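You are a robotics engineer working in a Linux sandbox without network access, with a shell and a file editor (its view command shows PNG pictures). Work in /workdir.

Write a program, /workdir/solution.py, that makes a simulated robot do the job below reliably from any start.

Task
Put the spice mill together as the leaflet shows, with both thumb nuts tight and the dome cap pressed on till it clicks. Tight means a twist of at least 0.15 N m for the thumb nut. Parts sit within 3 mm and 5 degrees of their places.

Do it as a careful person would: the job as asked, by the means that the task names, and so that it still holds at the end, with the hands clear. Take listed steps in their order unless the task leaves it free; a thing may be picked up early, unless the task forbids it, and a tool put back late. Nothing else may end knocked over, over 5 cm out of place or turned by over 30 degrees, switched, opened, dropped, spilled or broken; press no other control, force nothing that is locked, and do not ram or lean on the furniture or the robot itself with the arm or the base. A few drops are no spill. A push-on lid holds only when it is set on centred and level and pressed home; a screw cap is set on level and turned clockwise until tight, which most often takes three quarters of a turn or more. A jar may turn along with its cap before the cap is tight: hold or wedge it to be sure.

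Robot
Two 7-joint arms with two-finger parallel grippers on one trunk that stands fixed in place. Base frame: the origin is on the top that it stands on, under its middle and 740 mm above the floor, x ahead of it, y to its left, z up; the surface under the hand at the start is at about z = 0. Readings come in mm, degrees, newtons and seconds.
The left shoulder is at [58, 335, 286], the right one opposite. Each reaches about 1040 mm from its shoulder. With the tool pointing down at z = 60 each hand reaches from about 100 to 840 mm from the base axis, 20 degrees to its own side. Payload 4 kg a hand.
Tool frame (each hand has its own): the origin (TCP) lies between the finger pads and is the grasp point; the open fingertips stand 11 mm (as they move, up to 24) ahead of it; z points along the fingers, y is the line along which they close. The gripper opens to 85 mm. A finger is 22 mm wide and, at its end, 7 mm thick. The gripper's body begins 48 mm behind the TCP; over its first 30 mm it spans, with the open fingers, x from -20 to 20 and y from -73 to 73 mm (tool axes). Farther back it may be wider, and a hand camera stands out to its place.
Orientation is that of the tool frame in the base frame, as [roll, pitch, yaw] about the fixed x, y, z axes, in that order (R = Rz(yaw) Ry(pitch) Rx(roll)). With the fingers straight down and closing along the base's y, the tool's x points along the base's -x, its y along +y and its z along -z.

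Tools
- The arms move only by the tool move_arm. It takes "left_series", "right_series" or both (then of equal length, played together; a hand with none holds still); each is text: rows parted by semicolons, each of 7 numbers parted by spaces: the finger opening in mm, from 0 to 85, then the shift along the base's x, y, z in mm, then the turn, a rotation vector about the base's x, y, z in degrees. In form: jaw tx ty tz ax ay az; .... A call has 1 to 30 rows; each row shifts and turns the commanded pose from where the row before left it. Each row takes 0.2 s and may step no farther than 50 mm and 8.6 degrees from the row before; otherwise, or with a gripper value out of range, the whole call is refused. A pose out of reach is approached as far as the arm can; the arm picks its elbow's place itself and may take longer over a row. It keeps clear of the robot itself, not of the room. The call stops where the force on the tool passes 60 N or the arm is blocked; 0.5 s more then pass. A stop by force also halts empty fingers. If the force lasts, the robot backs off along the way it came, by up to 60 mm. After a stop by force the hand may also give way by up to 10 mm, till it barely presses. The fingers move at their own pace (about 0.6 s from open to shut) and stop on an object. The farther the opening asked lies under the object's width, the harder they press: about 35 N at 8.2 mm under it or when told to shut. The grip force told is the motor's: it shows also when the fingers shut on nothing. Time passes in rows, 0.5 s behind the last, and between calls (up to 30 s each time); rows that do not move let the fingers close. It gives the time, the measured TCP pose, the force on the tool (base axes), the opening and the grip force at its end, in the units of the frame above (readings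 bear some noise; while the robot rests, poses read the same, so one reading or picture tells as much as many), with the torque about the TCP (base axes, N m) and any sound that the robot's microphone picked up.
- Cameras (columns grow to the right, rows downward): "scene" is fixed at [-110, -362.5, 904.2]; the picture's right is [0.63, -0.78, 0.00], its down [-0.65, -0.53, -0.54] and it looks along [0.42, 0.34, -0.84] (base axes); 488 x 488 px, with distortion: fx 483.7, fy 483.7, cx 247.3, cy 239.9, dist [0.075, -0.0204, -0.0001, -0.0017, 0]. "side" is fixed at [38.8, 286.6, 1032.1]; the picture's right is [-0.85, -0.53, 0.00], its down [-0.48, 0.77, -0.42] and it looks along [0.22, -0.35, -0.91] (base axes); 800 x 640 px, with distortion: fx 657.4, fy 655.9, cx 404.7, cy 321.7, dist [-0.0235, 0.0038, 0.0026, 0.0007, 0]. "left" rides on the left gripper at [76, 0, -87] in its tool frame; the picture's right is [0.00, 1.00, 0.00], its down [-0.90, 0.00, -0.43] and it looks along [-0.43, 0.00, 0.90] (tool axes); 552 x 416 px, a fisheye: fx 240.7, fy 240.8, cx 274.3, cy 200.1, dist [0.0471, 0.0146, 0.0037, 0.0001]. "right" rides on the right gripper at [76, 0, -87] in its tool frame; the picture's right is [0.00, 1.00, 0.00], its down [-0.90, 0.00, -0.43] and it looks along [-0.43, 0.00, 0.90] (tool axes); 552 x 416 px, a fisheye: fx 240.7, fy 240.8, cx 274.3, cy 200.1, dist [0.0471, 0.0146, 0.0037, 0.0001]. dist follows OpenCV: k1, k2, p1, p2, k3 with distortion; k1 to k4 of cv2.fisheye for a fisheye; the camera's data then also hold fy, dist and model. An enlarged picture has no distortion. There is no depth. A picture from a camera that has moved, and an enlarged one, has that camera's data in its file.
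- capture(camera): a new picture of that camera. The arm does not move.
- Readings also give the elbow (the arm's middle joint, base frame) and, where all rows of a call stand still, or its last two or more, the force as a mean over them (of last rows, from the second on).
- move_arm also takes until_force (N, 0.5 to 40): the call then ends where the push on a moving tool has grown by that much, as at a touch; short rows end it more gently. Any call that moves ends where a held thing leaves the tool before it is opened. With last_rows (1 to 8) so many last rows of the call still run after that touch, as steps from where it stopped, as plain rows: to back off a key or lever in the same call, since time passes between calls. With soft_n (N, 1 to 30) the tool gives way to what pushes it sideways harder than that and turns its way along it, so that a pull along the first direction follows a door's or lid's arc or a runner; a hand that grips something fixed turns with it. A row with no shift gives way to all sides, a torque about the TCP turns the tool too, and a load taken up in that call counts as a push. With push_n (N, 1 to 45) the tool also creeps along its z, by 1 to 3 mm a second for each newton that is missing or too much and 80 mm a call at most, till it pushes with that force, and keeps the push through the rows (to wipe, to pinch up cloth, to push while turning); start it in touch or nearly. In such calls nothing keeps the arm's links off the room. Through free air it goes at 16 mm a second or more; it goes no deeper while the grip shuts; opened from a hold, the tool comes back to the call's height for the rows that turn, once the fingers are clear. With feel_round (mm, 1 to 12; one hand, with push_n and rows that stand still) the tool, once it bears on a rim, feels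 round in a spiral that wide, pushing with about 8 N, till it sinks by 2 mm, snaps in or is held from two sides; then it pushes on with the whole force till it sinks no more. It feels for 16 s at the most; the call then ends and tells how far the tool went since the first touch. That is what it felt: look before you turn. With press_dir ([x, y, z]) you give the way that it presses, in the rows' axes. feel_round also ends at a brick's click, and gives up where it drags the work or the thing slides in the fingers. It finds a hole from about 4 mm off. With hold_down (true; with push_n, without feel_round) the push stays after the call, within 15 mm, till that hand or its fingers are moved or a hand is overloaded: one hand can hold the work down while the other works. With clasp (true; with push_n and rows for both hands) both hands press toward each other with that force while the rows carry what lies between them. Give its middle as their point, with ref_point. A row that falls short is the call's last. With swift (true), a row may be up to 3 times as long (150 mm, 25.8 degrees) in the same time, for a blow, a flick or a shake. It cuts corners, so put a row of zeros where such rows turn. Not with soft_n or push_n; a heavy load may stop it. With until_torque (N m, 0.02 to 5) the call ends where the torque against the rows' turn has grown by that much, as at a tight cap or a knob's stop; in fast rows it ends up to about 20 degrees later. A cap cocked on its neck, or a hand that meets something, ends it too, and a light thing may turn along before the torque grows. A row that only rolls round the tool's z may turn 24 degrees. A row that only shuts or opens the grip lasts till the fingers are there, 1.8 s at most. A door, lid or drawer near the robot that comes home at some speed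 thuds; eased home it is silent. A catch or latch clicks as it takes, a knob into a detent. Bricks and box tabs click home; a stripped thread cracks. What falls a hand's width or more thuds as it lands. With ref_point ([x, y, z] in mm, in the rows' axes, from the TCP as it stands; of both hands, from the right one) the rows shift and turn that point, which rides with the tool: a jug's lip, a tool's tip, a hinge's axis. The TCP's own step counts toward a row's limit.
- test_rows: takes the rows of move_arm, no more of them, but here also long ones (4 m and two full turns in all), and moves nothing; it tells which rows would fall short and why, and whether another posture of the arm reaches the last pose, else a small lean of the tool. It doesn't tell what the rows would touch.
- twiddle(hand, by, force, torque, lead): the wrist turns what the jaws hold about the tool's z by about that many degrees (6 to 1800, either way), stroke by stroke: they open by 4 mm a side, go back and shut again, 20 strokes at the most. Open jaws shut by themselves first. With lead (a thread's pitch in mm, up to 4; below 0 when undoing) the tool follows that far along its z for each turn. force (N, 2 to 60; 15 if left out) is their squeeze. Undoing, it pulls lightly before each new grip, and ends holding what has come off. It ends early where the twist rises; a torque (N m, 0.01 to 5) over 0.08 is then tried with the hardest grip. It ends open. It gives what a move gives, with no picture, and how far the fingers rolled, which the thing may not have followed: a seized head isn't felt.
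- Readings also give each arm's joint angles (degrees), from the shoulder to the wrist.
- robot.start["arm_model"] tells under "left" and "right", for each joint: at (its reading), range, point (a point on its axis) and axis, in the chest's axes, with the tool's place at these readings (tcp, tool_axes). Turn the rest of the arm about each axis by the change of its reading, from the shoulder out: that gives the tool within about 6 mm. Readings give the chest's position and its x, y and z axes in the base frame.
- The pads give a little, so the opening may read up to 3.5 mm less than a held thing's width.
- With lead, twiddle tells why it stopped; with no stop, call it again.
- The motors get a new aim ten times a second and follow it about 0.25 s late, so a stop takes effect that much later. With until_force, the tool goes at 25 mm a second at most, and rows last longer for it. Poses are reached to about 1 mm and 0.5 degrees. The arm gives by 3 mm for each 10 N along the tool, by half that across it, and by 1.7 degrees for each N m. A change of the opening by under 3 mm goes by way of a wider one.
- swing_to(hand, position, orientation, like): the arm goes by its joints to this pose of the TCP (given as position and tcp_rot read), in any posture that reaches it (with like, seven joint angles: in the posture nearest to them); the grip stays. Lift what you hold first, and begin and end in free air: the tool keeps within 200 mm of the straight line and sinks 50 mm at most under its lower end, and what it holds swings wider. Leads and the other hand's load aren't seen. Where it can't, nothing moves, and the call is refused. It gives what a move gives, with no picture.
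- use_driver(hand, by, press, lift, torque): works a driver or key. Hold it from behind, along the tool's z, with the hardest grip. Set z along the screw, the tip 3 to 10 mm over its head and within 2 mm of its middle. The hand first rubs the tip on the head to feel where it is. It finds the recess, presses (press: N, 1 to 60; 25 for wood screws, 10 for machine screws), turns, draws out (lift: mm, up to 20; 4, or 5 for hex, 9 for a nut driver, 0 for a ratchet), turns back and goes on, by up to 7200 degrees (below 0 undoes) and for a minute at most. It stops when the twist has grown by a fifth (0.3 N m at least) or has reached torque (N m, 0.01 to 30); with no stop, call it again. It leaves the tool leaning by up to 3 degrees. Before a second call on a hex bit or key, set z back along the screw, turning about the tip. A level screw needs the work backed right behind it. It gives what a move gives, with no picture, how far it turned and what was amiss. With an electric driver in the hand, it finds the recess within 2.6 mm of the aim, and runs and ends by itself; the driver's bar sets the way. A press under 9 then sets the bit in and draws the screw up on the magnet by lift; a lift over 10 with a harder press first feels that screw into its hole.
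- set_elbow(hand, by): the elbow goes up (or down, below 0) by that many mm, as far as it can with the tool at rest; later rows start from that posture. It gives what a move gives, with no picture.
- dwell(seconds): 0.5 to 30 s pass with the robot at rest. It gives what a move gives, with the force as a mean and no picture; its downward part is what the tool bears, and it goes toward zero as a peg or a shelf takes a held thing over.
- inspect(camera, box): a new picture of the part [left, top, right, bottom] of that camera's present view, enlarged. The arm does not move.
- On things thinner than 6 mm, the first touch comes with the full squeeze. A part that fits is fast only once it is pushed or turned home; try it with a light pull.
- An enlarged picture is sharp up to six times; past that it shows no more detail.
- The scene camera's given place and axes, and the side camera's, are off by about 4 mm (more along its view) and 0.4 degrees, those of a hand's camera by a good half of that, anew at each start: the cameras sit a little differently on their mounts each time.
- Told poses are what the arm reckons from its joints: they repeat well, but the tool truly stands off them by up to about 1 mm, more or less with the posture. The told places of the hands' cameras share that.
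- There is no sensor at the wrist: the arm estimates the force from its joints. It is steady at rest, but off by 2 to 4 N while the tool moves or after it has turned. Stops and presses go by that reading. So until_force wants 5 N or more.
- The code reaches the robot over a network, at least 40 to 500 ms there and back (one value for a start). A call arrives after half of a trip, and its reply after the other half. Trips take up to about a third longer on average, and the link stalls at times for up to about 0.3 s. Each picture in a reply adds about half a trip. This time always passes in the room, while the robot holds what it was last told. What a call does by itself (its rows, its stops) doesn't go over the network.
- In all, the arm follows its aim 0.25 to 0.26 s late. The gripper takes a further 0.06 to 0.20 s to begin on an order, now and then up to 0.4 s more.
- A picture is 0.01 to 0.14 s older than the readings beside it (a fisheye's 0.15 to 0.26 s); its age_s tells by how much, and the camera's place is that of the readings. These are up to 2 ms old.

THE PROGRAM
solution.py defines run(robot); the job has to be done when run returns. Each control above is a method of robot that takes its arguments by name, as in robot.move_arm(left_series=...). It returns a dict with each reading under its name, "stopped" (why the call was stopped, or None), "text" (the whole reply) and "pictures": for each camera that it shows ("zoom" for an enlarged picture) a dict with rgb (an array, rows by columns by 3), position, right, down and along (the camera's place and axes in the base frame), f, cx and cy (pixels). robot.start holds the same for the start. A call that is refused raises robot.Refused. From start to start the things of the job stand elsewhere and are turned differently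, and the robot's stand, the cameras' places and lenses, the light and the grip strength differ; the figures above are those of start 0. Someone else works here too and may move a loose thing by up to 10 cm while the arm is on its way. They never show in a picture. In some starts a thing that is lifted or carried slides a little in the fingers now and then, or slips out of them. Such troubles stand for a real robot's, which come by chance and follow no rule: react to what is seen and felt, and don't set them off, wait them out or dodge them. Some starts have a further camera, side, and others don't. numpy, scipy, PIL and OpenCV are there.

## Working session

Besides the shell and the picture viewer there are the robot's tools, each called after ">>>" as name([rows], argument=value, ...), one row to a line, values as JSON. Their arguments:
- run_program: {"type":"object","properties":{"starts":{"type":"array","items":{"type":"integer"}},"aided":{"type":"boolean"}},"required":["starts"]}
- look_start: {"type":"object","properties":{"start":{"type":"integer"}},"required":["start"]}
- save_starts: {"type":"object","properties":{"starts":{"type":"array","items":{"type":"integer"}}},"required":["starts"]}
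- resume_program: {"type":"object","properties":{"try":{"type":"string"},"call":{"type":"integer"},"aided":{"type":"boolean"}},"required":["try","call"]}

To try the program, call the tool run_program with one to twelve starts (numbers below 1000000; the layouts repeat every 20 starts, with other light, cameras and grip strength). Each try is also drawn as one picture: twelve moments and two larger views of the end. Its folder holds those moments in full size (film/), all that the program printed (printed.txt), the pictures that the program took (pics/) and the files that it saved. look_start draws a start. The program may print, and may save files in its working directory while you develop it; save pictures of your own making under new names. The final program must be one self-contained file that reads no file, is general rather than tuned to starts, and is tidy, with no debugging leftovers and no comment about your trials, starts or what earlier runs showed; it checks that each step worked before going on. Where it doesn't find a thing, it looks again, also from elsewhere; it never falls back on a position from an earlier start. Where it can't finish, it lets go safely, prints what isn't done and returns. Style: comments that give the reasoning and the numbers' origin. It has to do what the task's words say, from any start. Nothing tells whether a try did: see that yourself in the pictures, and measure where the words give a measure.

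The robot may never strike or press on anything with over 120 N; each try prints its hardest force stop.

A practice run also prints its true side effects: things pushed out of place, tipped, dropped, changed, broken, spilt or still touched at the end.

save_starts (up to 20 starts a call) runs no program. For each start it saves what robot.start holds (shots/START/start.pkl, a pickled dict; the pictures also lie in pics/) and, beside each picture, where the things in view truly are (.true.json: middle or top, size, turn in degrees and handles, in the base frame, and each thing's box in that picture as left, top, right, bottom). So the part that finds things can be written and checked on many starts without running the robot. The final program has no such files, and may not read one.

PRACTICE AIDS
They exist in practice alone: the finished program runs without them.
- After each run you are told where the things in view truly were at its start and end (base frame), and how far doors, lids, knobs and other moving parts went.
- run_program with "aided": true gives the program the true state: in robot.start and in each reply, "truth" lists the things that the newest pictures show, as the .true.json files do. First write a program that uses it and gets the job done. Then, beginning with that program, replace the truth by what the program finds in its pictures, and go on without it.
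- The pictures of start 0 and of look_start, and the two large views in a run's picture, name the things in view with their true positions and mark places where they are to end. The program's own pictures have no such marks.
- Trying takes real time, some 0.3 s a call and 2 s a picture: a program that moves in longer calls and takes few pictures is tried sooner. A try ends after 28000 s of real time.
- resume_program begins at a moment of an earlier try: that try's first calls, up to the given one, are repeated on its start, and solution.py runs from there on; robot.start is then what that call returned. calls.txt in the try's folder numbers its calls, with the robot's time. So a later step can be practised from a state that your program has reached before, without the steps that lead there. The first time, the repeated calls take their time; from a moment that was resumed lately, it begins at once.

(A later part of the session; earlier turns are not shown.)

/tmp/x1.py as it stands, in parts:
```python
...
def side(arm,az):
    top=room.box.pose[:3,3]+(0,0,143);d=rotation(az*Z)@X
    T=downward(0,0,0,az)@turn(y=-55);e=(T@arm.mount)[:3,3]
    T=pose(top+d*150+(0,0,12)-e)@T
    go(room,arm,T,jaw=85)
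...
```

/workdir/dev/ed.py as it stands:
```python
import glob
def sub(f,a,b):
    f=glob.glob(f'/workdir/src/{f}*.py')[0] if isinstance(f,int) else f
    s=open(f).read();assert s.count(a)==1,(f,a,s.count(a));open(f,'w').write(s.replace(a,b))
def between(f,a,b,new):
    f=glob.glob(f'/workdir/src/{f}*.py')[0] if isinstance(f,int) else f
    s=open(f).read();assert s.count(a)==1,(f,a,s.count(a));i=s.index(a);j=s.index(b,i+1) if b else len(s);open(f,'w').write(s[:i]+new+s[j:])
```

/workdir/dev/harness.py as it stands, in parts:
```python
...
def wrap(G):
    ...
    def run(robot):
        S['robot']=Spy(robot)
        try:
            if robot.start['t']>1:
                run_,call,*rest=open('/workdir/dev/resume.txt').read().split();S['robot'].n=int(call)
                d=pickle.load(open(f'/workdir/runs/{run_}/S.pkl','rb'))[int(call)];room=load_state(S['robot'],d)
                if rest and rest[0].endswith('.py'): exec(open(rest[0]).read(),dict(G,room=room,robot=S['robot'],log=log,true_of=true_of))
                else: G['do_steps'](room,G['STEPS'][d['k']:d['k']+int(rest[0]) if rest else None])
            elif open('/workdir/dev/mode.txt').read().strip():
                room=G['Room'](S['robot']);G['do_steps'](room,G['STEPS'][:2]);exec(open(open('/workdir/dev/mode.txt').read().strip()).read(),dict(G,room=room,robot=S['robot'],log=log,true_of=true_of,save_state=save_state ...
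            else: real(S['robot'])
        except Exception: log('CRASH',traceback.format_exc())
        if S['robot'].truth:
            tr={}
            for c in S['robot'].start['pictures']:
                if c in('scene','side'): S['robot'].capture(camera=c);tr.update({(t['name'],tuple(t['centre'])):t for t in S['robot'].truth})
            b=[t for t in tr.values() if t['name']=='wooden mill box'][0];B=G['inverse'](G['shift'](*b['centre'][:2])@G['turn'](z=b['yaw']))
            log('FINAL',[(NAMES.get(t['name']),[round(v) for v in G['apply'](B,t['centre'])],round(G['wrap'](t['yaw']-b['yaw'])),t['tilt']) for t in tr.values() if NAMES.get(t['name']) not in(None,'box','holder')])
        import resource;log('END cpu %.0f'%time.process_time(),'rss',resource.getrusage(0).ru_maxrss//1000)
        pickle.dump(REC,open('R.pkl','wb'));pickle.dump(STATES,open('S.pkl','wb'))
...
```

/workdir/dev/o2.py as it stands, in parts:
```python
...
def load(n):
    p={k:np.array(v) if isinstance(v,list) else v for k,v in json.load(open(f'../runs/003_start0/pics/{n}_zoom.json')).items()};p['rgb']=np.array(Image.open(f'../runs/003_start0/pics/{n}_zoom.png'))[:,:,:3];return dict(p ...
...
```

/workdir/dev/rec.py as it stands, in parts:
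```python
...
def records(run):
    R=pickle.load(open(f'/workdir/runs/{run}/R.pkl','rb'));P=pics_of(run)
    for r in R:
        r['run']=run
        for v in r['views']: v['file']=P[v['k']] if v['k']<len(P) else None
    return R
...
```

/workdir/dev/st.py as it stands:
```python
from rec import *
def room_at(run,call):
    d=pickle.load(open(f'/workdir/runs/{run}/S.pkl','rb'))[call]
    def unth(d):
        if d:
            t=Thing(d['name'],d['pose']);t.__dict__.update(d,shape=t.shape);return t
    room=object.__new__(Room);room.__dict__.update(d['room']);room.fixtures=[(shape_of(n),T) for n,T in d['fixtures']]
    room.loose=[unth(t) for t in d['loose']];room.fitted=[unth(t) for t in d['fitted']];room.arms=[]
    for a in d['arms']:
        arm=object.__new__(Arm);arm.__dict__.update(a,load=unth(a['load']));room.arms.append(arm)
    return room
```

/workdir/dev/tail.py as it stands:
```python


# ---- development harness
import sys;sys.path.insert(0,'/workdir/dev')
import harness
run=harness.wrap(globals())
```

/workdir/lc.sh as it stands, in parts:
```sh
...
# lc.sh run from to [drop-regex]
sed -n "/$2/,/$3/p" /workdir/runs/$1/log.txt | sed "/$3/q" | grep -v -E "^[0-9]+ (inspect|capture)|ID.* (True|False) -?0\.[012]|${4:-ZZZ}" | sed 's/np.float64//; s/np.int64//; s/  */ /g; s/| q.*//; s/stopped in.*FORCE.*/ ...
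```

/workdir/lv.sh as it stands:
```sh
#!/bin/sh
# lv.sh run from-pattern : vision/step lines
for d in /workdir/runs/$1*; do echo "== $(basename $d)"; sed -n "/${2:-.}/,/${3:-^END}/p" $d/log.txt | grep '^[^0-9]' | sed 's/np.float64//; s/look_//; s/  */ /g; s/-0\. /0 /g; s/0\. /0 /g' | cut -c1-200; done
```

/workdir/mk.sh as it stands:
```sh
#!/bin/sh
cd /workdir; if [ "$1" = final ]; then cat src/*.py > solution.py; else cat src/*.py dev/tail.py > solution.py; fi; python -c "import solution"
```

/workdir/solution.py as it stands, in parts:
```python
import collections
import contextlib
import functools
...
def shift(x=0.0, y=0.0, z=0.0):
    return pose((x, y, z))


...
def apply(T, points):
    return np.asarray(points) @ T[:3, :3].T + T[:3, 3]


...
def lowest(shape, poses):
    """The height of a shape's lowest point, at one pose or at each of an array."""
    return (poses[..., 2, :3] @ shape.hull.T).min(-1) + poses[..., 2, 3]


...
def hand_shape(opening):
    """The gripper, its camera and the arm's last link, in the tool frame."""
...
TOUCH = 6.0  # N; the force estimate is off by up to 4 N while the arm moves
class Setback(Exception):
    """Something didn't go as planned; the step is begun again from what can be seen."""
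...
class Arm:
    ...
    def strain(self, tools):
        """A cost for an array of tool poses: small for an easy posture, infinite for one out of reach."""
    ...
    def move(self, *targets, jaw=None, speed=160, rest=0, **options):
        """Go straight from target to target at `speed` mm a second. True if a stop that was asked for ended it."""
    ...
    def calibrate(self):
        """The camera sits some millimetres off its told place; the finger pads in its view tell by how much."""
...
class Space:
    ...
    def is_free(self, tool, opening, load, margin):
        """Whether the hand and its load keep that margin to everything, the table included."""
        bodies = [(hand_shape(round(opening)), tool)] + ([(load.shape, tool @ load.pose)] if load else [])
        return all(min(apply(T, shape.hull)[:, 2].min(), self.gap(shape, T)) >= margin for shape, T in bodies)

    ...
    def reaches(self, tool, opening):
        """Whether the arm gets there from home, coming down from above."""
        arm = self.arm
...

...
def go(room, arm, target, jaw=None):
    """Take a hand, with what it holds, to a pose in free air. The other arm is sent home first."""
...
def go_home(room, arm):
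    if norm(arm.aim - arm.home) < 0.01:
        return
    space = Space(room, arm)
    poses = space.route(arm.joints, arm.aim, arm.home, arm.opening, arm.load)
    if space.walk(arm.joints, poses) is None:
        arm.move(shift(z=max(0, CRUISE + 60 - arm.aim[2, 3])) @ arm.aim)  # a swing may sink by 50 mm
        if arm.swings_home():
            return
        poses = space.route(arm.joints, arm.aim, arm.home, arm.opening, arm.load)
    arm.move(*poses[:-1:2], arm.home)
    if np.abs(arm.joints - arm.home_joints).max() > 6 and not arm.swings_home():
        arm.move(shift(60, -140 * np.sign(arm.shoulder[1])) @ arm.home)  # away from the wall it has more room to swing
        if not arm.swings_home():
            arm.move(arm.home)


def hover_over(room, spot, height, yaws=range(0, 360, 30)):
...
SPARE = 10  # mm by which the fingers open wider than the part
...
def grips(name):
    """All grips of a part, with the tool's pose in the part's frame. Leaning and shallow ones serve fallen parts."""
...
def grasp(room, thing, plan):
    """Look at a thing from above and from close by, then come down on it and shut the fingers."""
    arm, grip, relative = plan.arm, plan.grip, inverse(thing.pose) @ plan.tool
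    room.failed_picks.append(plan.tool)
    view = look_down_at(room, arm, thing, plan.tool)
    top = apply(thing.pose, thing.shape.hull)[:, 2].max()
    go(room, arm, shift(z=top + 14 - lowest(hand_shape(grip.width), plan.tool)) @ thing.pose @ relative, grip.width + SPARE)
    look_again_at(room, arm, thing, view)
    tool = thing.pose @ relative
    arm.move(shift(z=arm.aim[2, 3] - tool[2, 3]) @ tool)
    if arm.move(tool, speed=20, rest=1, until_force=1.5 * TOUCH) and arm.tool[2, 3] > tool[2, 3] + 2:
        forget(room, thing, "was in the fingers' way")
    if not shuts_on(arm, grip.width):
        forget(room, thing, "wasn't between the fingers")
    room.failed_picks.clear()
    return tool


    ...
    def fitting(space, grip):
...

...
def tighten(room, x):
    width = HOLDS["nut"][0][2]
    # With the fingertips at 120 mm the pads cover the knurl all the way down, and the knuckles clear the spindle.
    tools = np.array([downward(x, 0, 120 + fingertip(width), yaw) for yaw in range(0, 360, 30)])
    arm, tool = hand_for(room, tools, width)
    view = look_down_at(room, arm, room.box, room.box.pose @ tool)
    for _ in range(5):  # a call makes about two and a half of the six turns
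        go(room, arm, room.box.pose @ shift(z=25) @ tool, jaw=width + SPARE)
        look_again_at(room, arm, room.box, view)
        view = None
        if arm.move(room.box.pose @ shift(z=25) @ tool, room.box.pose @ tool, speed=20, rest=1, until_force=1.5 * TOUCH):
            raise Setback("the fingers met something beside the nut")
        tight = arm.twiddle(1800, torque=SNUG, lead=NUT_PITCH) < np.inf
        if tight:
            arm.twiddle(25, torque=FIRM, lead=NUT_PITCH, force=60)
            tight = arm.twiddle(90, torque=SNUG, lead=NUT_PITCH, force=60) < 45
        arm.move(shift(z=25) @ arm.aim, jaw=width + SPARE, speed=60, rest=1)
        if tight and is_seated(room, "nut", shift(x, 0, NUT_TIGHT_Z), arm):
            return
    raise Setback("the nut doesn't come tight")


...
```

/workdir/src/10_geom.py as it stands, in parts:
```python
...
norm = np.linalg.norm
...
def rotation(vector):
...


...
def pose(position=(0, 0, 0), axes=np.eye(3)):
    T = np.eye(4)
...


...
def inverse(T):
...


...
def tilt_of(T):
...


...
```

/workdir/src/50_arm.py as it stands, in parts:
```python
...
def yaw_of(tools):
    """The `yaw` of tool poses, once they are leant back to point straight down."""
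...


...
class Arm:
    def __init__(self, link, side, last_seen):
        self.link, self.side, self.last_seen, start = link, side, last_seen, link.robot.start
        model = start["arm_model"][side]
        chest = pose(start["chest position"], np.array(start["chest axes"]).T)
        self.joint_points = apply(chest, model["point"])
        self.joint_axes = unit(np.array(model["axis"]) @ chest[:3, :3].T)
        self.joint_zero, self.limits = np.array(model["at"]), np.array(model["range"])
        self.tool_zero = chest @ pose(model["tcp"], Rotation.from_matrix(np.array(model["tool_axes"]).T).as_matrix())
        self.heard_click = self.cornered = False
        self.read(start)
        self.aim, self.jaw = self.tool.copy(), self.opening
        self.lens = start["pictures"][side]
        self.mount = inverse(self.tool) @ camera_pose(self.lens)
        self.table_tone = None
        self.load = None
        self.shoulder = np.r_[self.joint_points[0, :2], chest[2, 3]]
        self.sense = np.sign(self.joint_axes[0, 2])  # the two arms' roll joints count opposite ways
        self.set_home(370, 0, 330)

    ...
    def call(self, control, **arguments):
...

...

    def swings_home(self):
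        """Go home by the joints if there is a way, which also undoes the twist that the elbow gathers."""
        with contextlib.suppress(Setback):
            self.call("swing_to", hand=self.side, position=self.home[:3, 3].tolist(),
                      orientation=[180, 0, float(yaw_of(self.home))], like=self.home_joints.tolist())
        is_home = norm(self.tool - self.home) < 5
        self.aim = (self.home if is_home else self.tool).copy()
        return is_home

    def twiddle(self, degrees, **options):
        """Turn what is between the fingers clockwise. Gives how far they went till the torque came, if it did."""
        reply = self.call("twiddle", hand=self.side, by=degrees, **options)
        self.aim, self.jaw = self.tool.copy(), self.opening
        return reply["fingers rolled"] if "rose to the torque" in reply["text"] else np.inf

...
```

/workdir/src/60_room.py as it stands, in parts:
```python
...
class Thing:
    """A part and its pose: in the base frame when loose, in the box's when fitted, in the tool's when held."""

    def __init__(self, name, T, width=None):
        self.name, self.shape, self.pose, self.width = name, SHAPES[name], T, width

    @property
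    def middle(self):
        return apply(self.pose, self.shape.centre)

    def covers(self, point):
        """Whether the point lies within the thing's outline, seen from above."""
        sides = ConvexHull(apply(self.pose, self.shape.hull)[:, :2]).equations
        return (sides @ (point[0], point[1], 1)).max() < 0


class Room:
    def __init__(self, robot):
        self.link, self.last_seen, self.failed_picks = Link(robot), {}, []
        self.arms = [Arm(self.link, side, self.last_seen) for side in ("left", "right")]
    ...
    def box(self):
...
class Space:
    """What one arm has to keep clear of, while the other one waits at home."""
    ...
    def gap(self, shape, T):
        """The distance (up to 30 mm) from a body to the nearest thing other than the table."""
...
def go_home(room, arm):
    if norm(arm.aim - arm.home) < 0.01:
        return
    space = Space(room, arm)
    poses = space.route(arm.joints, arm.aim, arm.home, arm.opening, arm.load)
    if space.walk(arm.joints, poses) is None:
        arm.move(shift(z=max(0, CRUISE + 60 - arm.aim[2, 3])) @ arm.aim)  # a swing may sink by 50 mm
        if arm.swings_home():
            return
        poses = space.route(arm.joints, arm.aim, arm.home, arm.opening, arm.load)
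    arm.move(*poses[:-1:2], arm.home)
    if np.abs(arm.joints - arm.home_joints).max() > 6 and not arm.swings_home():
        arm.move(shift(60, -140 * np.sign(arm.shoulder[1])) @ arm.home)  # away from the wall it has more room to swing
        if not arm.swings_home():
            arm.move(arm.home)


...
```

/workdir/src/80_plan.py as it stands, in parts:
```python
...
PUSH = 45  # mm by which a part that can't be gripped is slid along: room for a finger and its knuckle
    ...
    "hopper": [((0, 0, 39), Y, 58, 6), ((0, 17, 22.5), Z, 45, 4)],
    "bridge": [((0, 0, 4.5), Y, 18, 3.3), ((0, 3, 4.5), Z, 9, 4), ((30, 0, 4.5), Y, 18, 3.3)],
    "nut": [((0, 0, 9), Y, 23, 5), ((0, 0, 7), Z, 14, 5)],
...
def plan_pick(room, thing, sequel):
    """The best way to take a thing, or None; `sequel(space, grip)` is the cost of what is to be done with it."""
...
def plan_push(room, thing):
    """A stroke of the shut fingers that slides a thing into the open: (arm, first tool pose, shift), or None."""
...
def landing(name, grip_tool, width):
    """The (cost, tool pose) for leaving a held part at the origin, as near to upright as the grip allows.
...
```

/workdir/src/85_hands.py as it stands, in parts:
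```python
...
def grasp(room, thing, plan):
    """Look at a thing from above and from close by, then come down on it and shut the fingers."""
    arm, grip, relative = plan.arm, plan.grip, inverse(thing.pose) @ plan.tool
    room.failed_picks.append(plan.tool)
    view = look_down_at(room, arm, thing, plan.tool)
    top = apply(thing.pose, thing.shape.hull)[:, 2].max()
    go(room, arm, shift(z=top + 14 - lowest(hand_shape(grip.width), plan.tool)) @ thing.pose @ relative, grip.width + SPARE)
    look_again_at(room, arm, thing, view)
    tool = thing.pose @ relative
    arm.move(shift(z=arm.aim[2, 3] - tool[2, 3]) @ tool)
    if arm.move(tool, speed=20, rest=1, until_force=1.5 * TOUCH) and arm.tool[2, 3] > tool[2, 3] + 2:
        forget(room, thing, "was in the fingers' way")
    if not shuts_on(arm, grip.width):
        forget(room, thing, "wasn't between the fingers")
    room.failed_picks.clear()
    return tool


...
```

```bash
cd /workdir; grep -E '^[0-9]+ (mo|sw)|^>|PRINT|PLAN|STEP' runs/040_start8/log.txt | sed 's/stopped in.*FORCE.*/STOP/; s/  */ /g; s/ F[-0-9.,]* Mz[-0-9.]*//; s/until_force/uf/' | cut -c1-130 > /tmp/l8; grep -n -m1 "no way" /tmp/l8; grep -m1 -B14 -A8 "no way" /tmp/l8; echo ......; grep -m1 -B16 -A10 "met something" /tmp/l8
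```

```text
30:51 swing_to REFUSED it found no way there; nothing moved
22 sw l t46 389.9,449.8,410 -179.9,0,19.9 w85.2/0 | q -19,5,1,82,0,93,0
23 mo r t50 330,0.1,319.9 -179.9,0.2,59.8 w85.2/0 | q 36,18,-21,84,6,80,3
33 mo r t62 389.7,-450.3,410.2 180,0,-20.1 w85.2/0 | q -10,5,12,83,-1,93,1
34 sw r t64 390.1,-449.8,409.8 179.9,0,-20 w85.2/0 | q -16,5,4,82,0,93,0
35 mo l t67 330.1,280.2,320 180,-0.1,0 w85.2/0 | q -4,-4,-13,108,-1,76,-9
39 mo l t71 390.3,450.4,409.6 179.7,0,19.9 w85.2/0 | q -18,5,2,82,0,93,1
40 mo r t74 329.3,-280.3,320.1 179.8,-0.2,-0.2 w85.2/0 | q -1,-4,-11,108,-1,76,-9
43 mo r t81 63.1,117.7,219.9 -179.9,0.2,90 w85.2/0 | q 61,30,-44,92,22,67,-20
46 mo r t89 414,-392.3,345.8 -179.8,-0.1,-9.8 w85.2/0 | q -18,7,-8,92,1,81,-1
47 mo r t91 389.4,-449.5,410.3 -179.8,-0.2,-20 w85.2/0 | q -23,5,-3,82,0,92,0
PRINT The mill is put together.
48 mo l t93 450,310.1,409.9 180,0,20 w85.2/0 | q -2,11,-7,76,1,94,-24
49 sw l t113 449.6,310.5,409.4 179.9,-0.1,19.7 w85.2/0 | q 57,33,101,78,146,-106,-165
50 mo l t115 389.7,449.6,410.5 179.9,-0.1,20.2 w85.2/0 | q 46,24,101,84,156,-100,-148
51 swing_to REFUSED it found no way there; nothing moved
STEP juggle drawer call 51
52 mo r t123 460.4,-13.9,230.1 179.9,0.2,50.3 w85.2/0 | q 22,34,-28,78,16,72,-1
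 PLAN drawer [120. -23.95 17.7 ] None 0.2s
 PLAN drawer [120. -23.95 17.7 ] ('left', np.float64(4.4), 'tilt', 0, 'grip', np.int64(4)) 0.2s
54 mo r t129 389.8,-449.2,410.6 -179.8,-0.1,-20 w85.2/0 | q -24,5,-4,82,0,93,0
55 mo l t136 91.8,7,199.2 -179.6,0,-47.4 w85.2/0 | q 145,46,103,118,135,-79,-159
56 mo l uf=12.0 t138 92.2,7.4,163.4 -179.6,0.1,-47.4 w85.2/0 | q 143,48,98,122,130,-74,-156
58 mo l uf=12.0 t145 157.9,10.5,73.9 -179.8,0.3,-47.9 w13.9/0 | q 118,42,67,127,126,-49,-147
......
 PLAN bridge [412.26 312.91 4.6 ] ('left', np.float64(0.4), 'tilt', 0, 'grip', np.int64(0)) 0.5s
127 mo l t371 343.4,277.3,200.3 180,0.2,27.2 w85.2/0 | q 76,42,107,124,138,-76,-159
128 mo l uf=12.0 t375 343.5,277,116.4 -179.9,0.1,27.2 w85.2/0 | q 68,48,93,132,125,-65,-150
130 mo l uf=12.0 t381 412.6,312.4,48.9 180,0.1,27.1 w27.6/0 | q 50,57,77,125,113,-62,-142
132 mo l t382 412.6,312.3,49 180,0.1,27.1 w27.6/0 | q 50,57,77,125,113,-62,-142
133 mo l uf=9.0 t384 412.5,311.7,26.2 -179.9,0.1,27.1 w27.6/0 | q 49,60,74,126,108,-61,-140
134 mo l t385 412.6,311.7,26.3 180,0.1,27.1 w18/21 | q 49,60,74,126,108,-61,-140
135 mo l t387 413,311.9,61.6 179.9,0,27.1 w18/21 | q 51,55,78,124,115,-63,-143
137 mo l t392 390.2,449.5,411.6 179.8,-0.3,20.1 w18/21 | q 46,26,103,84,154,-101,-147
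138 swing_to REFUSED it found no way there; nothing moved
PRINT Trying to juggle bridge: the left arm has no way there.
> recover
> set_down
139 mo l t400 524.5,50.2,260.9 179.9,-0.6,-28.4 w18/21 | q 64,48,74,70,134,-92,-151
140 mo l t404 350,-270.3,51 179.7,-0.8,-59.9 w18/21 | q 84,71,60,52,123,-80,-160
141 mo l uf=12.0 t406 350.4,-270.8,49.1 179.5,-0.9,-59.9 w18/21 STOP
PRINT Trying to juggle bridge: the left hand met something on its way.
> recover
142 mo l t410 350.7,-270.4,220 179.5,-0.9,-59.9 w18/21 | q 78,62,63,34,127,-99,-168
> set_down
143 mo l t412 349.3,-269.8,202 -179.8,-0.6,-60 w18/21 | q 80,62,63,37,127,-97,-167
144 mo l uf=12.0 t419 350.1,-270,49.3 179.8,-0.7,-60.1 w18/20 STOP
PRINT Trying to juggle bridge: the left hand met something on its way.
> recover
145 mo l t423 350.3,-269.6,220.2 179.8,-0.7,-60 w18/21 | q 78,62,64,34,126,-99,-168
> set_down
146 mo l t424 349.5,-270,202.3 179.8,-0.7,-60.1 w18/21 | q 80,62,64,38,126,-97,-166
```

```bash
cd /workdir; f(){ grep -E '^[0-9]+ (mo|sw)|^>|PRINT|PLAN|STEP| ID' runs/$1/log.txt | sed 's/stopped in.*FORCE.*/STOP/; s/  */ /g; s/ F[-0-9.,]* Mz[-0-9.]*//; s/until_force/uf/; s/np.float64//;s/np.int64//' | cut -c1-130; }; f 040_start9 | grep -m1 -B9 -A12 "couldn't"; echo; f 040_start0 | grep -B7 -A3 "couldn't" | head -40; f 040_start18 | grep -B8 -A6 "fingers' way"
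```

```text
118 mo r t274 391.5,-448.9,412.4 179.7,0.1,-19.5 w38.4/0 | q -31,6,-13,81,2,93,-1
119 sw r t276 390.1,-450.7,409.9 179.9,0,-20 w38.4/0 | q -24,5,-5,82,1,93,0
STEP juggle bridge call 119
> survey bridge
120 mo r t280 379.7,-210.1,319.8 180,0.1,29.9 w84.7/0 | q -2,6,-24,98,3,76,7
 ID [ 430. -161.25] 35.0 True 0.94 bridge 90 0.7s err[-0.6 -1.5 -0.6] yaw152 tilt90
 PLAN bridge [ 410.39 -149.55 8.43] None 0.0s
 PLAN bridge [ 410.39 -149.55 8.43] None 3.2s
> push_into_open
PRINT Trying to juggle bridge: the bridge couldn't be gripped where it lay.
> recover
STEP juggle bridge call 122
> search_on bridge
123 mo r uf=12.0 t313 403.9,-63.8,269.7 180,0,29.9 w84.7/0 | q 21,21,-24,89,9,71,-16
 ID [403.1 -63.58] 70 True 0.25 bridge 92 0.7s err[42.1 65.9 8.5] yaw152 tilt90
 ID [403.1 -63.58] 70 True 0.34 bridge 89 0.7s err[-0.1 18.6 59. ] yaw152 tilt90
 ID [403.1 -63.58] 70 True 0.34 bridge 0 0.6s err[-1.5 13.7 67.6] yaw152 tilt90
 ID [403.1 -63.58] 70 True 0.33 bridge 91 0.6s err[ 1.2 41.2 113.9] yaw152 tilt90
 ID [403.1 -63.58] 70 True 0.31 bridge 0 0.5s err[ 4.4 41.8 135.6] yaw152 tilt90
> survey bridge
125 mo r uf=12.0 t322 411.9,-149.9,319.7 180,0,29.9 w84.7/0 | q 10,14,-22,90,5,78,-2
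 ID [ 417.5 -156.25] 47.5 True 0.84 bridge 82 0.7s err[-0.2 -2.9 -0.7] yaw152 tilt90

> push_into_open
61 mo l t138 197.5,378.9,225.2 -179.6,0.1,15.4 w85.2/0 | q 79,36,144,138,159,-74,-119
63 mo l t142 258.7,462.5,201.5 -179.9,20.3,15.1 w0/27 | q 30,36,87,118,158,-77,-126
64 mo l uf=12.0 t147 258.5,461.9,89.3 -179.9,20.1,15.1 w0/27 | q 19,46,71,126,144,-61,-118
65 mo l uf=12.0 t150 258.6,462,28.7 -179.9,20.1,15.1 w0/27 | q 14,54,62,128,134,-54,-112
66 mo l uf=12.0 t153 271.9,411.8,29.9 -179.8,20.2,15.1 w0/26 | q 22,53,62,130,132,-55,-119
67 mo l t155 270.5,415.8,89.3 -179.9,20,15.1 w0/27 | q 27,46,71,128,142,-62,-124
PRINT Trying to juggle bridge: the bridge couldn't be gripped where it lay.
> recover
68 mo l t156 270.6,416.1,89.3 -179.9,20.1,15.1 w4/0 | q 27,46,71,128,142,-62,-124
69 mo l t160 270,416.1,220.9 -179.8,20,15.1 w4/0 | q 41,32,89,117,160,-81,-136
--
> push_into_open
193 mo r t440 289.1,-217.2,199.2 -179.9,0.1,15.1 w85.2/0 | q 5,2,-21,127,1,51,-12
194 mo r uf=12.0 t444 289.3,-217.5,122.9 -179.9,0.1,15.1 w85.2/0 | q 9,13,-20,135,8,33,-19
196 mo r uf=12.0 t447 296.1,-236.4,85.7 -138.5,18.3,22.2 w0/29 | q -34,48,-34,117,-8,54,24
197 mo r uf=12.0 t450 295.6,-236.6,25.9 -138.6,18.3,22.2 w0/28 | q -32,56,-30,117,-5,46,25
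198 mo r uf=12.0 t455 366.1,-218.8,26 -138.6,18.3,22.2 w0/28 | q -26,59,-30,104,-6,55,22
199 mo r t456 361.4,-220.3,86.2 -138.7,18.3,22.1 w0/28 | q -28,51,-33,105,-9,60,20
PRINT Trying to juggle bridge: the bridge couldn't be gripped where it lay.
> recover
200 mo r t458 361.3,-220.2,85.9 -138.6,18.3,22.1 w4/0 | q -28,51,-33,105,-9,60,20
201 mo r t461 361.2,-220.3,220.4 -138.7,18.2,22.1 w4/0 | q -32,36,-38,100,-14,78,15
 PLAN bridge [457.42 -3.05 4.6 ] ('left', (0.5), 'tilt', 0, 'grip', (0)) 0.1s
113 mo r t270 389.7,-450.7,410.2 -179.8,0.1,-20 w85.1/0 | q -14,5,7,82,-1,93,1
114 sw r t271 390,-450.2,410 -179.8,0.1,-19.9 w85.1/0 | q -14,5,7,82,-1,93,1
115 mo l t276 414.9,58.5,198.9 179.9,0.2,-56.7 w85.1/0 | q 21,27,-24,95,12,61,8
116 mo l uf=12.0 t278 415.1,59,186 179.9,0.2,-56.6 w85.1/0 | q 21,28,-24,96,13,59,8
118 mo l uf=12.0 t286 458.9,-8.6,47.3 179.9,0.1,-56.9 w28.1/0 | q 29,48,-19,89,19,47,1
120 mo l t287 459,-8.4,47.6 179.9,0.1,-56.9 w28.1/0 | q 29,48,-19,89,19,47,1
121 mo l uf=9.0 t289 458.8,-9.8,34.8 180,0.1,-56.9 w28.1/0 STOP
PRINT Trying to juggle bridge: the bridge was in the fingers' way.
> recover
122 mo l t290 458.8,-8,34.5 179.9,0.2,-56.9 w31.8/0 | q 29,49,-19,89,20,45,1
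123 mo l t295 458.9,-8.1,219.3 179.9,0.1,-56.9 w31.8/0 | q 27,35,-23,77,14,71,6
STEP juggle bridge call 123
> survey bridge
124 mo l uf=12.0 t300 459.6,-5.9,319.2 -179.8,-0.2,-30.2 w85.1/0 | q 31,31,-17,64,9,86,-16
```

```bash
cd /workdir/dev; cat > t9.py <<'E'
from st import *
room=room_at('040_start9',119)
r=[r for r in records('040_start9') if r['f']=='id' and r['views'][0]['n']==122][0]
th=Thing('bridge',r['r'][0]);room.loose.append(th)
print(np.round(inverse(room.box.pose)@th.pose,2))
sp=Space(room,room.arms[1],[th])
for angle in range(0,360,15):
    way=rotation(angle*Z)@X;print(angle,np.round([sp.gap(th.shape,pose(f*way)@th.pose) for f in np.linspace(0,PUSH,6)]))
t=time.time();print(plan_push(room,th),time.time()-t)
E
python t9.py; cd ..;  grep -E 'FIT|REC|ID' runs/040_start18/log.txt | sed 's/  */ /g' | grep -B1 -A4 -m1 "ID \[4[3-7].*bridge" | cut -c1-130; grep -A1 -E "^(117|119) " runs/040_start18/log.txt | cut -c1-150
```

```text
[[ -0.06  -0.    -1.   -70.78]
 [ -1.     0.03   0.06 -42.41]
 [  0.03   1.    -0.     8.44]
 [  0.     0.     0.     1.  ]]
0 [ 3. -1. -4. -4. -4. -4.]
15 [ 3. -3. -4. -3. -4. -4.]
30 [ 3. -4. -4. -4. -4. -4.]
45 [ 3. -4. -4. -4. -4. -4.]
60 [ 3. -4. -4. -4. -4. -4.]
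75 [ 3. -4. -4. -4. -4. -4.]
90 [ 3. -4. -4. -4. -4. -4.]
105 [ 3. -3. -4. -4. -4. -4.]
120 [ 3. -2. -4. -4. -4. -4.]
135 [ 3. -0. -3. -4. -4. -4.]
150 [ 3.  2.  1.  0. -1. -1.]
165 [ 3.  4.  5.  7.  8. 10.]
180 [ 3.  6. 10. 13. 17. 21.]
195 [ 3.  8. 13. 19. 25. 30.]
210 [ 3. 10. 17. 23. 30. 30.]
225 [ 3. 11. 19. 27. 30. 30.]
240 [ 3. 11. 20. 29. 30. 30.]
255 [ 3. 11. 20. 28. 30. 30.]
270 [ 3. 10. 18. 26. 30. 30.]
285 [ 3.  9. 16. 23. 26. 23.]
300 [ 3.  8. 13. 18. 19. 16.]
315 [ 3.  6.  9. 12. 14.  8.]
330 [3. 4. 4. 5. 6. 4.]
345 [ 3.  1. -0. -1. -3. -4.]
None 19.904831409454346
 FIT look_in_hand bridge 1 1.00 [0.13 0.02 0.07] [0. 0.2 0. ] err[ 0.2 0.4 -0.2] yaw105 tilt180
 ID [441.25 25. ] 25.0 True 0.68 bridge 0 0.6s err[-2.6 4.9 -0.4] yaw123 tilt0
 REC look_down_at bridge 1.07 [ 1.82 -4.69 -0. ] err[-0.8 0.3 -0.4] yaw123 tilt0
 FIT look_again_at bridge 1 0.99 [ 0.03 -0.26 -0. ] [-0. -0. -0.] err[-0.7 -0. -0.4] yaw123 tilt0
 FIT look_again_at bridge 2 0.98 [-0.05 0.17 -0.39] [0. 0. 0.] err[-0.8 0.2 -0.8] yaw123 tilt0
 ID [460. -7.5] 55.0 True 1.0 bridge 0 0.7s err[-0.5 -0.1 -0.4] yaw123 tilt0
117 inspect {'camera': 'left', 'box': [223, 40, 325, 142]}
  REC look_down_at bridge 1.07 [ 1.82 -4.69 -0.  ] err[-0.8  0.3 -0.4] yaw123 tilt0
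--
119 inspect {'camera': 'left', 'box': [191, 120, 363, 291]}
  FIT look_again_at bridge 1 0.99 [ 0.03 -0.26 -0.  ] [-0. -0. -0.] err[-0.7 -0.  -0.4] yaw123 tilt0
```

```bash
cd /workdir; for s in 0 14 18 8; do echo == $s; grep -E 'ID.*(bridge|drawer)|HELD|set_down' runs/040_start$s/log.txt | grep -v -E "True 0\.[0-4]|False" | sed 's/  */ /g; s/ID \[.*\] [0-9.]* True//' | cut -c1-80 | grep -A3 "tilt90"; done
```

```text
== 0
  0.78 bridge 90 0.6s err[ 0.7 -0.6 -0.4] yaw168 tilt90
> set_down
  1.05 bridge 0 0.5s err[ 1. -0.1 -0.4] yaw-151 tilt0
HELD bridge err[ 0. -0.4 -0. ] yaw-151 tilt0 thinks tilt 0
--
  0.9 bridge 90 0.5s err[ 1.1 -0.4 -0.5] yaw42 tilt90
  0.93 bridge 92 0.6s err[ 0.8 0.4 -0.3] yaw68 tilt90
> set_down
  1.05 bridge 0 0.5s err[ 1.6 0.2 -0.4] yaw30 tilt180
HELD bridge err[ 0.2 0.2 -0.6] yaw30 tilt180 thinks tilt 0
  0.89 bridge 95 0.5s err[ 0.6 -0.3 -0.3] yaw31 tilt90
> set_down
  1.05 bridge 0 0.5s err[ 1.2 -0.6 -0.4] yaw30 tilt0
HELD bridge err[ 0. -0.4 -0.6] yaw30 tilt0 thinks tilt 0
== 14
  0.8 bridge 89 0.5s err[-1.6 -5. 0. ] yaw-111 tilt90
> set_down
  1.03 bridge 0 0.5s err[ 0.5 -0.7 -0.4] yaw-91 tilt180
HELD bridge err[ 0.8 -0.6 -0.7] yaw-91 tilt180 thinks tilt 0
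== 18
  0.8 bridge 97 0.5s err[-0.7 -0. -0.5] yaw-63 tilt90
> set_down
  1.0 bridge 0 0.6s err[-0.5 -0.5 -0.4] yaw-31 tilt0
HELD bridge err[-0.2 0.6 -0.8] yaw-31 tilt0 thinks tilt 1
== 8
  0.66 bridge 90 0.9s err[-0.4 1. -0.8] yaw-162 tilt90
> set_down
  1.09 bridge 0 0.7s err[-0.1 0.7 -0.4] yaw-118 tilt180
HELD bridge err[-0.1 0.7 -0.1] yaw-118 tilt180 thinks tilt 0
```

```bash
cd /workdir/dev; cat > e10.py <<'E'
from ed import *
between(50,'    def swings_home','    def twiddle','''    @property
    def is_home(self):
        return norm(self.aim - self.home) < 0.01 and np.abs(self.joints - self.home_joints).max() < 45

    def swings_home(self):
        """Go home by the joints if there is a way, which also undoes the twist that the arm gathers."""
        with contextlib.suppress(Setback):
            self.call("swing_to", hand=self.side, position=self.home[:3, 3].tolist(),
                      orientation=[180, 0, float(yaw_of(self.home))], like=self.home_joints.tolist())
        self.aim = (self.home if norm(self.tool - self.home) < 5 else self.tool).copy()
        return self.is_home

''')
sub(50,'''        self.tool_zero =''','''        self.limits[4] = -125, 125  # rolled further, the forearm may come out of a move with the wrist flipped
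        self.tool_zero =''')
sub(60,'''    if norm(arm.aim - arm.home) < 0.01:
''','''    if arm.is_home:
''')
sub(80,'''((0, 3, 4.5), Z, 9, 4), ((30, 0, 4.5), Y, 18, 3.3)]''','''((0, 3, 4.5), Z, 9, 4), ((30, 0, 4.5), Y, 18, 3.3), ((42, 3, 4.5), Z, 9, 4)]''')
E
python e10.py; cat > t9.py <<'E'
from st import *
room=room_at('040_start9',119)
r=[r for r in records('040_start9') if r['f']=='id' and r['views'][0]['n']==122][0]
th=Thing('bridge',r['r'][0]);room.loose.append(th)
p=plan_pick(room,th,lambda s,g:landing('bridge',g.tool,g.width)[0]);print(p and (p.cost,tilt_of(p.tool)))
E
python t9.py; : > mode.txt; echo "039_start2 63 2" > resume.txt; cd ..; ./mk.sh; grep -h -E "^[3-9] sw|^1[0-2] sw" runs/03[3-9]*/log.txt | sed 's/.*| q//' | sort | uniq -c | sort -k2 | awk '{print $2}' | python -c "
import sys,numpy as np
q=np.array([[int(v) for v in l.split(',')] for l in sys.stdin]);print(q.min(0),q.max(0))"
```

```text
(np.float64(26.764158085621943), 178.26061091413905)
[-4  8 -4 93 -1 78 -1] [ 3  9  4 93  1 79  1]
```

>>> resume_program(try="039_start2", call=63, aided=true)

```text
start 2: the program crashed; ended at 232 s after 58 calls; force stops 0; side effects: none; picture: runs/041_start2/film.png
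truly, at the start (base frame, mm): wooden mill box middle [210.0, -109.0, 62.0], turned -88.0 degrees; little mill drawer middle [382.0, -91.0, 18.0], turned -44.0 degrees; grinding ring middle [337.0, 227.0, 10.0], turned -73.0 degrees; grinding spindle middle [455.0, 216.0, 54.0], turned -27.0 degrees; brass hopper middle [290.0, 339.0, 22.0], turned 91.0 degrees; bearing bridge middle [227.0, 40.0, 5.0], turned -54.0 degrees; steel collar middle [349.0, -185.0, 11.0], turned -47.0 degrees; mill crank middle [346.0, 60.0, 19.0], turned 131.0 degrees; thumb nut middle [97.0, -235.0, 7.0], turned 84.0 degrees; thumb nut middle [249.0, -278.0, 7.0], turned 82.0 degrees; dome cap middle [179.0, -284.0, 9.0], turned -179.0 degrees; leaflet middle [629.0, -10.0, 133.0], turned -90.0 degrees; spindle holder middle [390.0, 150.0, 8.0], turned -90.0 degrees
truly, at the end (base frame, mm): wooden mill box middle [212.0, -109.0, 62.0], turned -88.0 degrees; little mill drawer middle [192.0, -109.0, 30.0], turned -88.0 degrees; grinding ring middle [337.0, 227.0, 10.0], turned -73.0 degrees; grinding spindle middle [455.0, 216.0, 54.0], turned -27.0 degrees; brass hopper middle [290.0, 339.0, 22.0], turned 91.0 degrees; bearing bridge middle [227.0, 40.0, 5.0], turned -54.0 degrees; steel collar middle [349.0, -185.0, 11.0], turned -47.0 degrees; mill crank middle [346.0, 60.0, 19.0], turned 131.0 degrees; thumb nut middle [97.0, -235.0, 7.0], turned 84.0 degrees; thumb nut middle [249.0, -278.0, 7.0], turned 82.0 degrees; dome cap middle [179.0, -284.0, 9.0], turned -179.0 degrees
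The mill is put together.
Traceback (most recent call last):
  File "/workdir/dev/harness.py", line 108, in run
    b=[t for t in tr.values() if t['name']=='wooden mill box'][0];B=G['inverse'](G['shift'](*b['centre'][:2])@G['turn'](z=b['yaw']))
      ~~~~~~~~~~~~~~~~~~~~~~~~~~~~~~~~~~~~~~~~~~~~~~~~~~~~~~~~^^^
IndexError: list index out of range
```

```bash
cd /workdir; ./lv.sh 041 | grep -E "PLAN|ID|^>|PRINT|STEP" | cut -c1-130; awk 'length>120{print FILENAME": "FNR": "$0}' src/*.py
```

```text
STEP put the drawer in 16:28 call 63 cpu 1 t112
> clear_front
> survey drawer
 ID [ 88.75 -78.75] 58.75 True 0.62 drawer 90 2.0s err[-0.1 0.9 -0.8] yaw-43 tilt90
 PLAN drawer [ 91.85 -83.11 28.22] None 0.1s
 PLAN drawer [ 91.85 -83.11 28.22] ('left', (24.3), 'tilt', 0, 'grip', np.int64(6)) 0.2s
> set_down
> survey drawer
 ID [408.75 -87.5 ] 67.5 True 0.74 drawer 0 1.9s err[ 0.9 0.9 -0.3] yaw-167 tilt0
 PLAN drawer [408.93 -89.07 17.7 ] ('left', (1.4), 'tilt', 0, 'grip', np.int64(0)) 0.1s
STEP push the drawer home 16:31 call 110 cpu 9 t204
PRINT The mill is put together.
src/40_view.py: 246:     """The length of edge that a pose explains. This tells a nut upside down, which shows all that an upright one does."""
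src/60_room.py: 148:         for axes, aside, back, up in itertools.product((level, tool), (0, 110, -110), (0, 35, 70), (200, 235, 270, 310)):
src/60_room.py: 156:             if in_view and self.arm.strain(T) < np.inf and self.is_free(T, opening, load, 20) and self.reaches(T, opening):
src/80_plan.py: 78:                 tools = tools[(norm(tools[:, :3, 3] - failed[:3, 3], axis=1) > 8) | (tools[:, :3, 0] @ failed[:3, 0] < 0.9)]
src/80_plan.py: 82:     passed = np.vstack([apply(thing.pose, thing.shape.cloud) - up * Z for up in (6, 14, 26)])  # by a hand on its way down
src/85_hands.py: 93:     go(room, arm, shift(z=top + 14 - lowest(hand_shape(grip.width), plan.tool)) @ thing.pose @ relative, grip.width + SPARE)
src/90_job.py: 119:     if name == "bridge":  # the crank's weight will lean the spindle its way, so the bridge takes up its play the other way
src/90_job.py: 121:     if name == "crank":  # the leaflet shows it along the bridge; going a little past that brings the spindle in line too
src/90_job.py: 193:     grip = min((grip.tool for grip in grips("drawer") if grip.for_fitting), key=lambda T: norm(inverse(T) - arm.load.pose))
src/90_job.py: 239:         if arm.move(room.box.pose @ shift(z=25) @ tool, room.box.pose @ tool, speed=20, rest=1, until_force=1.5 * TOUCH):
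```

```bash
cd /workdir/dev; cat > e10.py <<'E'
from ed import *
sub(10,'import collections\n','''"""Put the spice mill together in the leaflet's order, with two arms and their hand cameras.

Each part has a model of its shape, and is found by laying that model's outline on enlarged pictures. The fits have
about half a millimetre of play, so each part is looked at again just before it is gripped, in the fingers, and on its
seat; the box is looked at before each fitting. The arms work in turn, one always waiting high up at its side.
Whatever goes wrong raises a Setback: the hands are then emptied, and the step begins again from what can be seen.
"""

import collections
''')
sub(40,'''"""The length of edge that a pose explains. This tells a nut upside down, which shows all that an upright one does."""''',
 '''"""The length of edge that a pose explains: a nut upside down shows all that an upright one does, and more."""''')
sub(60,'''        for axes, aside, back, up in itertools.product((level, tool), (0, 110, -110), (0, 35, 70), (200, 235, 270, 310)):
''','''        for axes, aside, back, up in itertools.product(
                (level, tool), (0, 110, -110), (0, 35, 70), (200, 235, 270, 310)):
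''')
sub(60,'''            if in_view and self.arm.strain(T) < np.inf and self.is_free(T, opening, load, 20) and self.reaches(T, opening):
''','''            if (in_view and self.arm.strain(T) < np.inf and self.is_free(T, opening, load, 20)
                    and self.reaches(T, opening)):
''')
sub(80,'''                tools = tools[(norm(tools[:, :3, 3] - failed[:3, 3], axis=1) > 8) | (tools[:, :3, 0] @ failed[:3, 0] < 0.9)]
''','''                elsewhere = norm(tools[:, :3, 3] - failed[:3, 3], axis=1) > 8
                tools = tools[elsewhere | (tools[:, :3, 0] @ failed[:3, 0] < 0.9)]
''')
sub(80,'''    passed = np.vstack([apply(thing.pose, thing.shape.cloud) - up * Z for up in (6, 14, 26)])  # by a hand on its way down
''','''    # The hand comes straight down, and has to pass the thing's own walls as well.
    passed = np.vstack([apply(thing.pose, thing.shape.cloud) - up * Z for up in (6, 14, 26)])
''')
sub(85,'''    top = apply(thing.pose, thing.shape.hull)[:, 2].max()
    go(room, arm, shift(z=top + 14 - lowest(hand_shape(grip.width), plan.tool)) @ thing.pose @ relative, grip.width + SPARE)
''','''    overlap = apply(thing.pose, thing.shape.hull)[:, 2].max() - lowest(hand_shape(grip.width), plan.tool)
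    go(room, arm, shift(z=overlap + 14) @ thing.pose @ relative, grip.width + SPARE)
''')
sub(90,'''    if name == "bridge":  # the crank's weight will lean the spindle its way, so the bridge takes up its play the other way
''','''    if name == "bridge":
        # The crank's weight will lean the spindle its way, so the bridge takes up its play the other way.
''')
sub(90,'''    if name == "crank":  # the leaflet shows it along the bridge; going a little past that brings the spindle in line too
''','''    if name == "crank":
        # The leaflet shows it along the bridge; going a little past that brings the spindle in line too.
''')
sub(90,'''    grip = min((grip.tool for grip in grips("drawer") if grip.for_fitting), key=lambda T: norm(inverse(T) - arm.load.pose))
''','''    fitting = [grip.tool for grip in grips("drawer") if grip.for_fitting]
    grip = min(fitting, key=lambda T: norm(inverse(T) - arm.load.pose))
''')
sub(90,'''        view = None
        if arm.move(room.box.pose @ shift(z=25) @ tool, room.box.pose @ tool, speed=20, rest=1, until_force=1.5 * TOUCH):
''','''        view, at_nut = None, room.box.pose @ tool
        if arm.move(shift(z=25) @ at_nut, at_nut, speed=20, rest=1, until_force=1.5 * TOUCH):
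''')
sub(90,'''        arm.swings_home()
        arm.calibrate()
''','''        if not arm.swings_home():
            raise Setback(f"the {arm.side} arm has no way to its working posture")
        arm.calibrate()
''')
sub('/workdir/dev/harness.py',"        if S['robot'].truth:\n            tr={}","        if S['robot'].truth and 0:\n            tr={}")
E
python e10.py; cd ..; ./mk.sh final; awk 'length>120' solution.py; wc -l solution.py; python -m pyflakes solution.py 2>&1 | head; grep -n -i -E "open\(|/workdir|start [0-9]|trial|debug" solution.py; cp solution.py dev/final_042.py
```

```text
2008 solution.py
python3.13: No module named pyflakes
1593:def push_into_open(room, thing):
1649:            push_into_open(room, thing)
```

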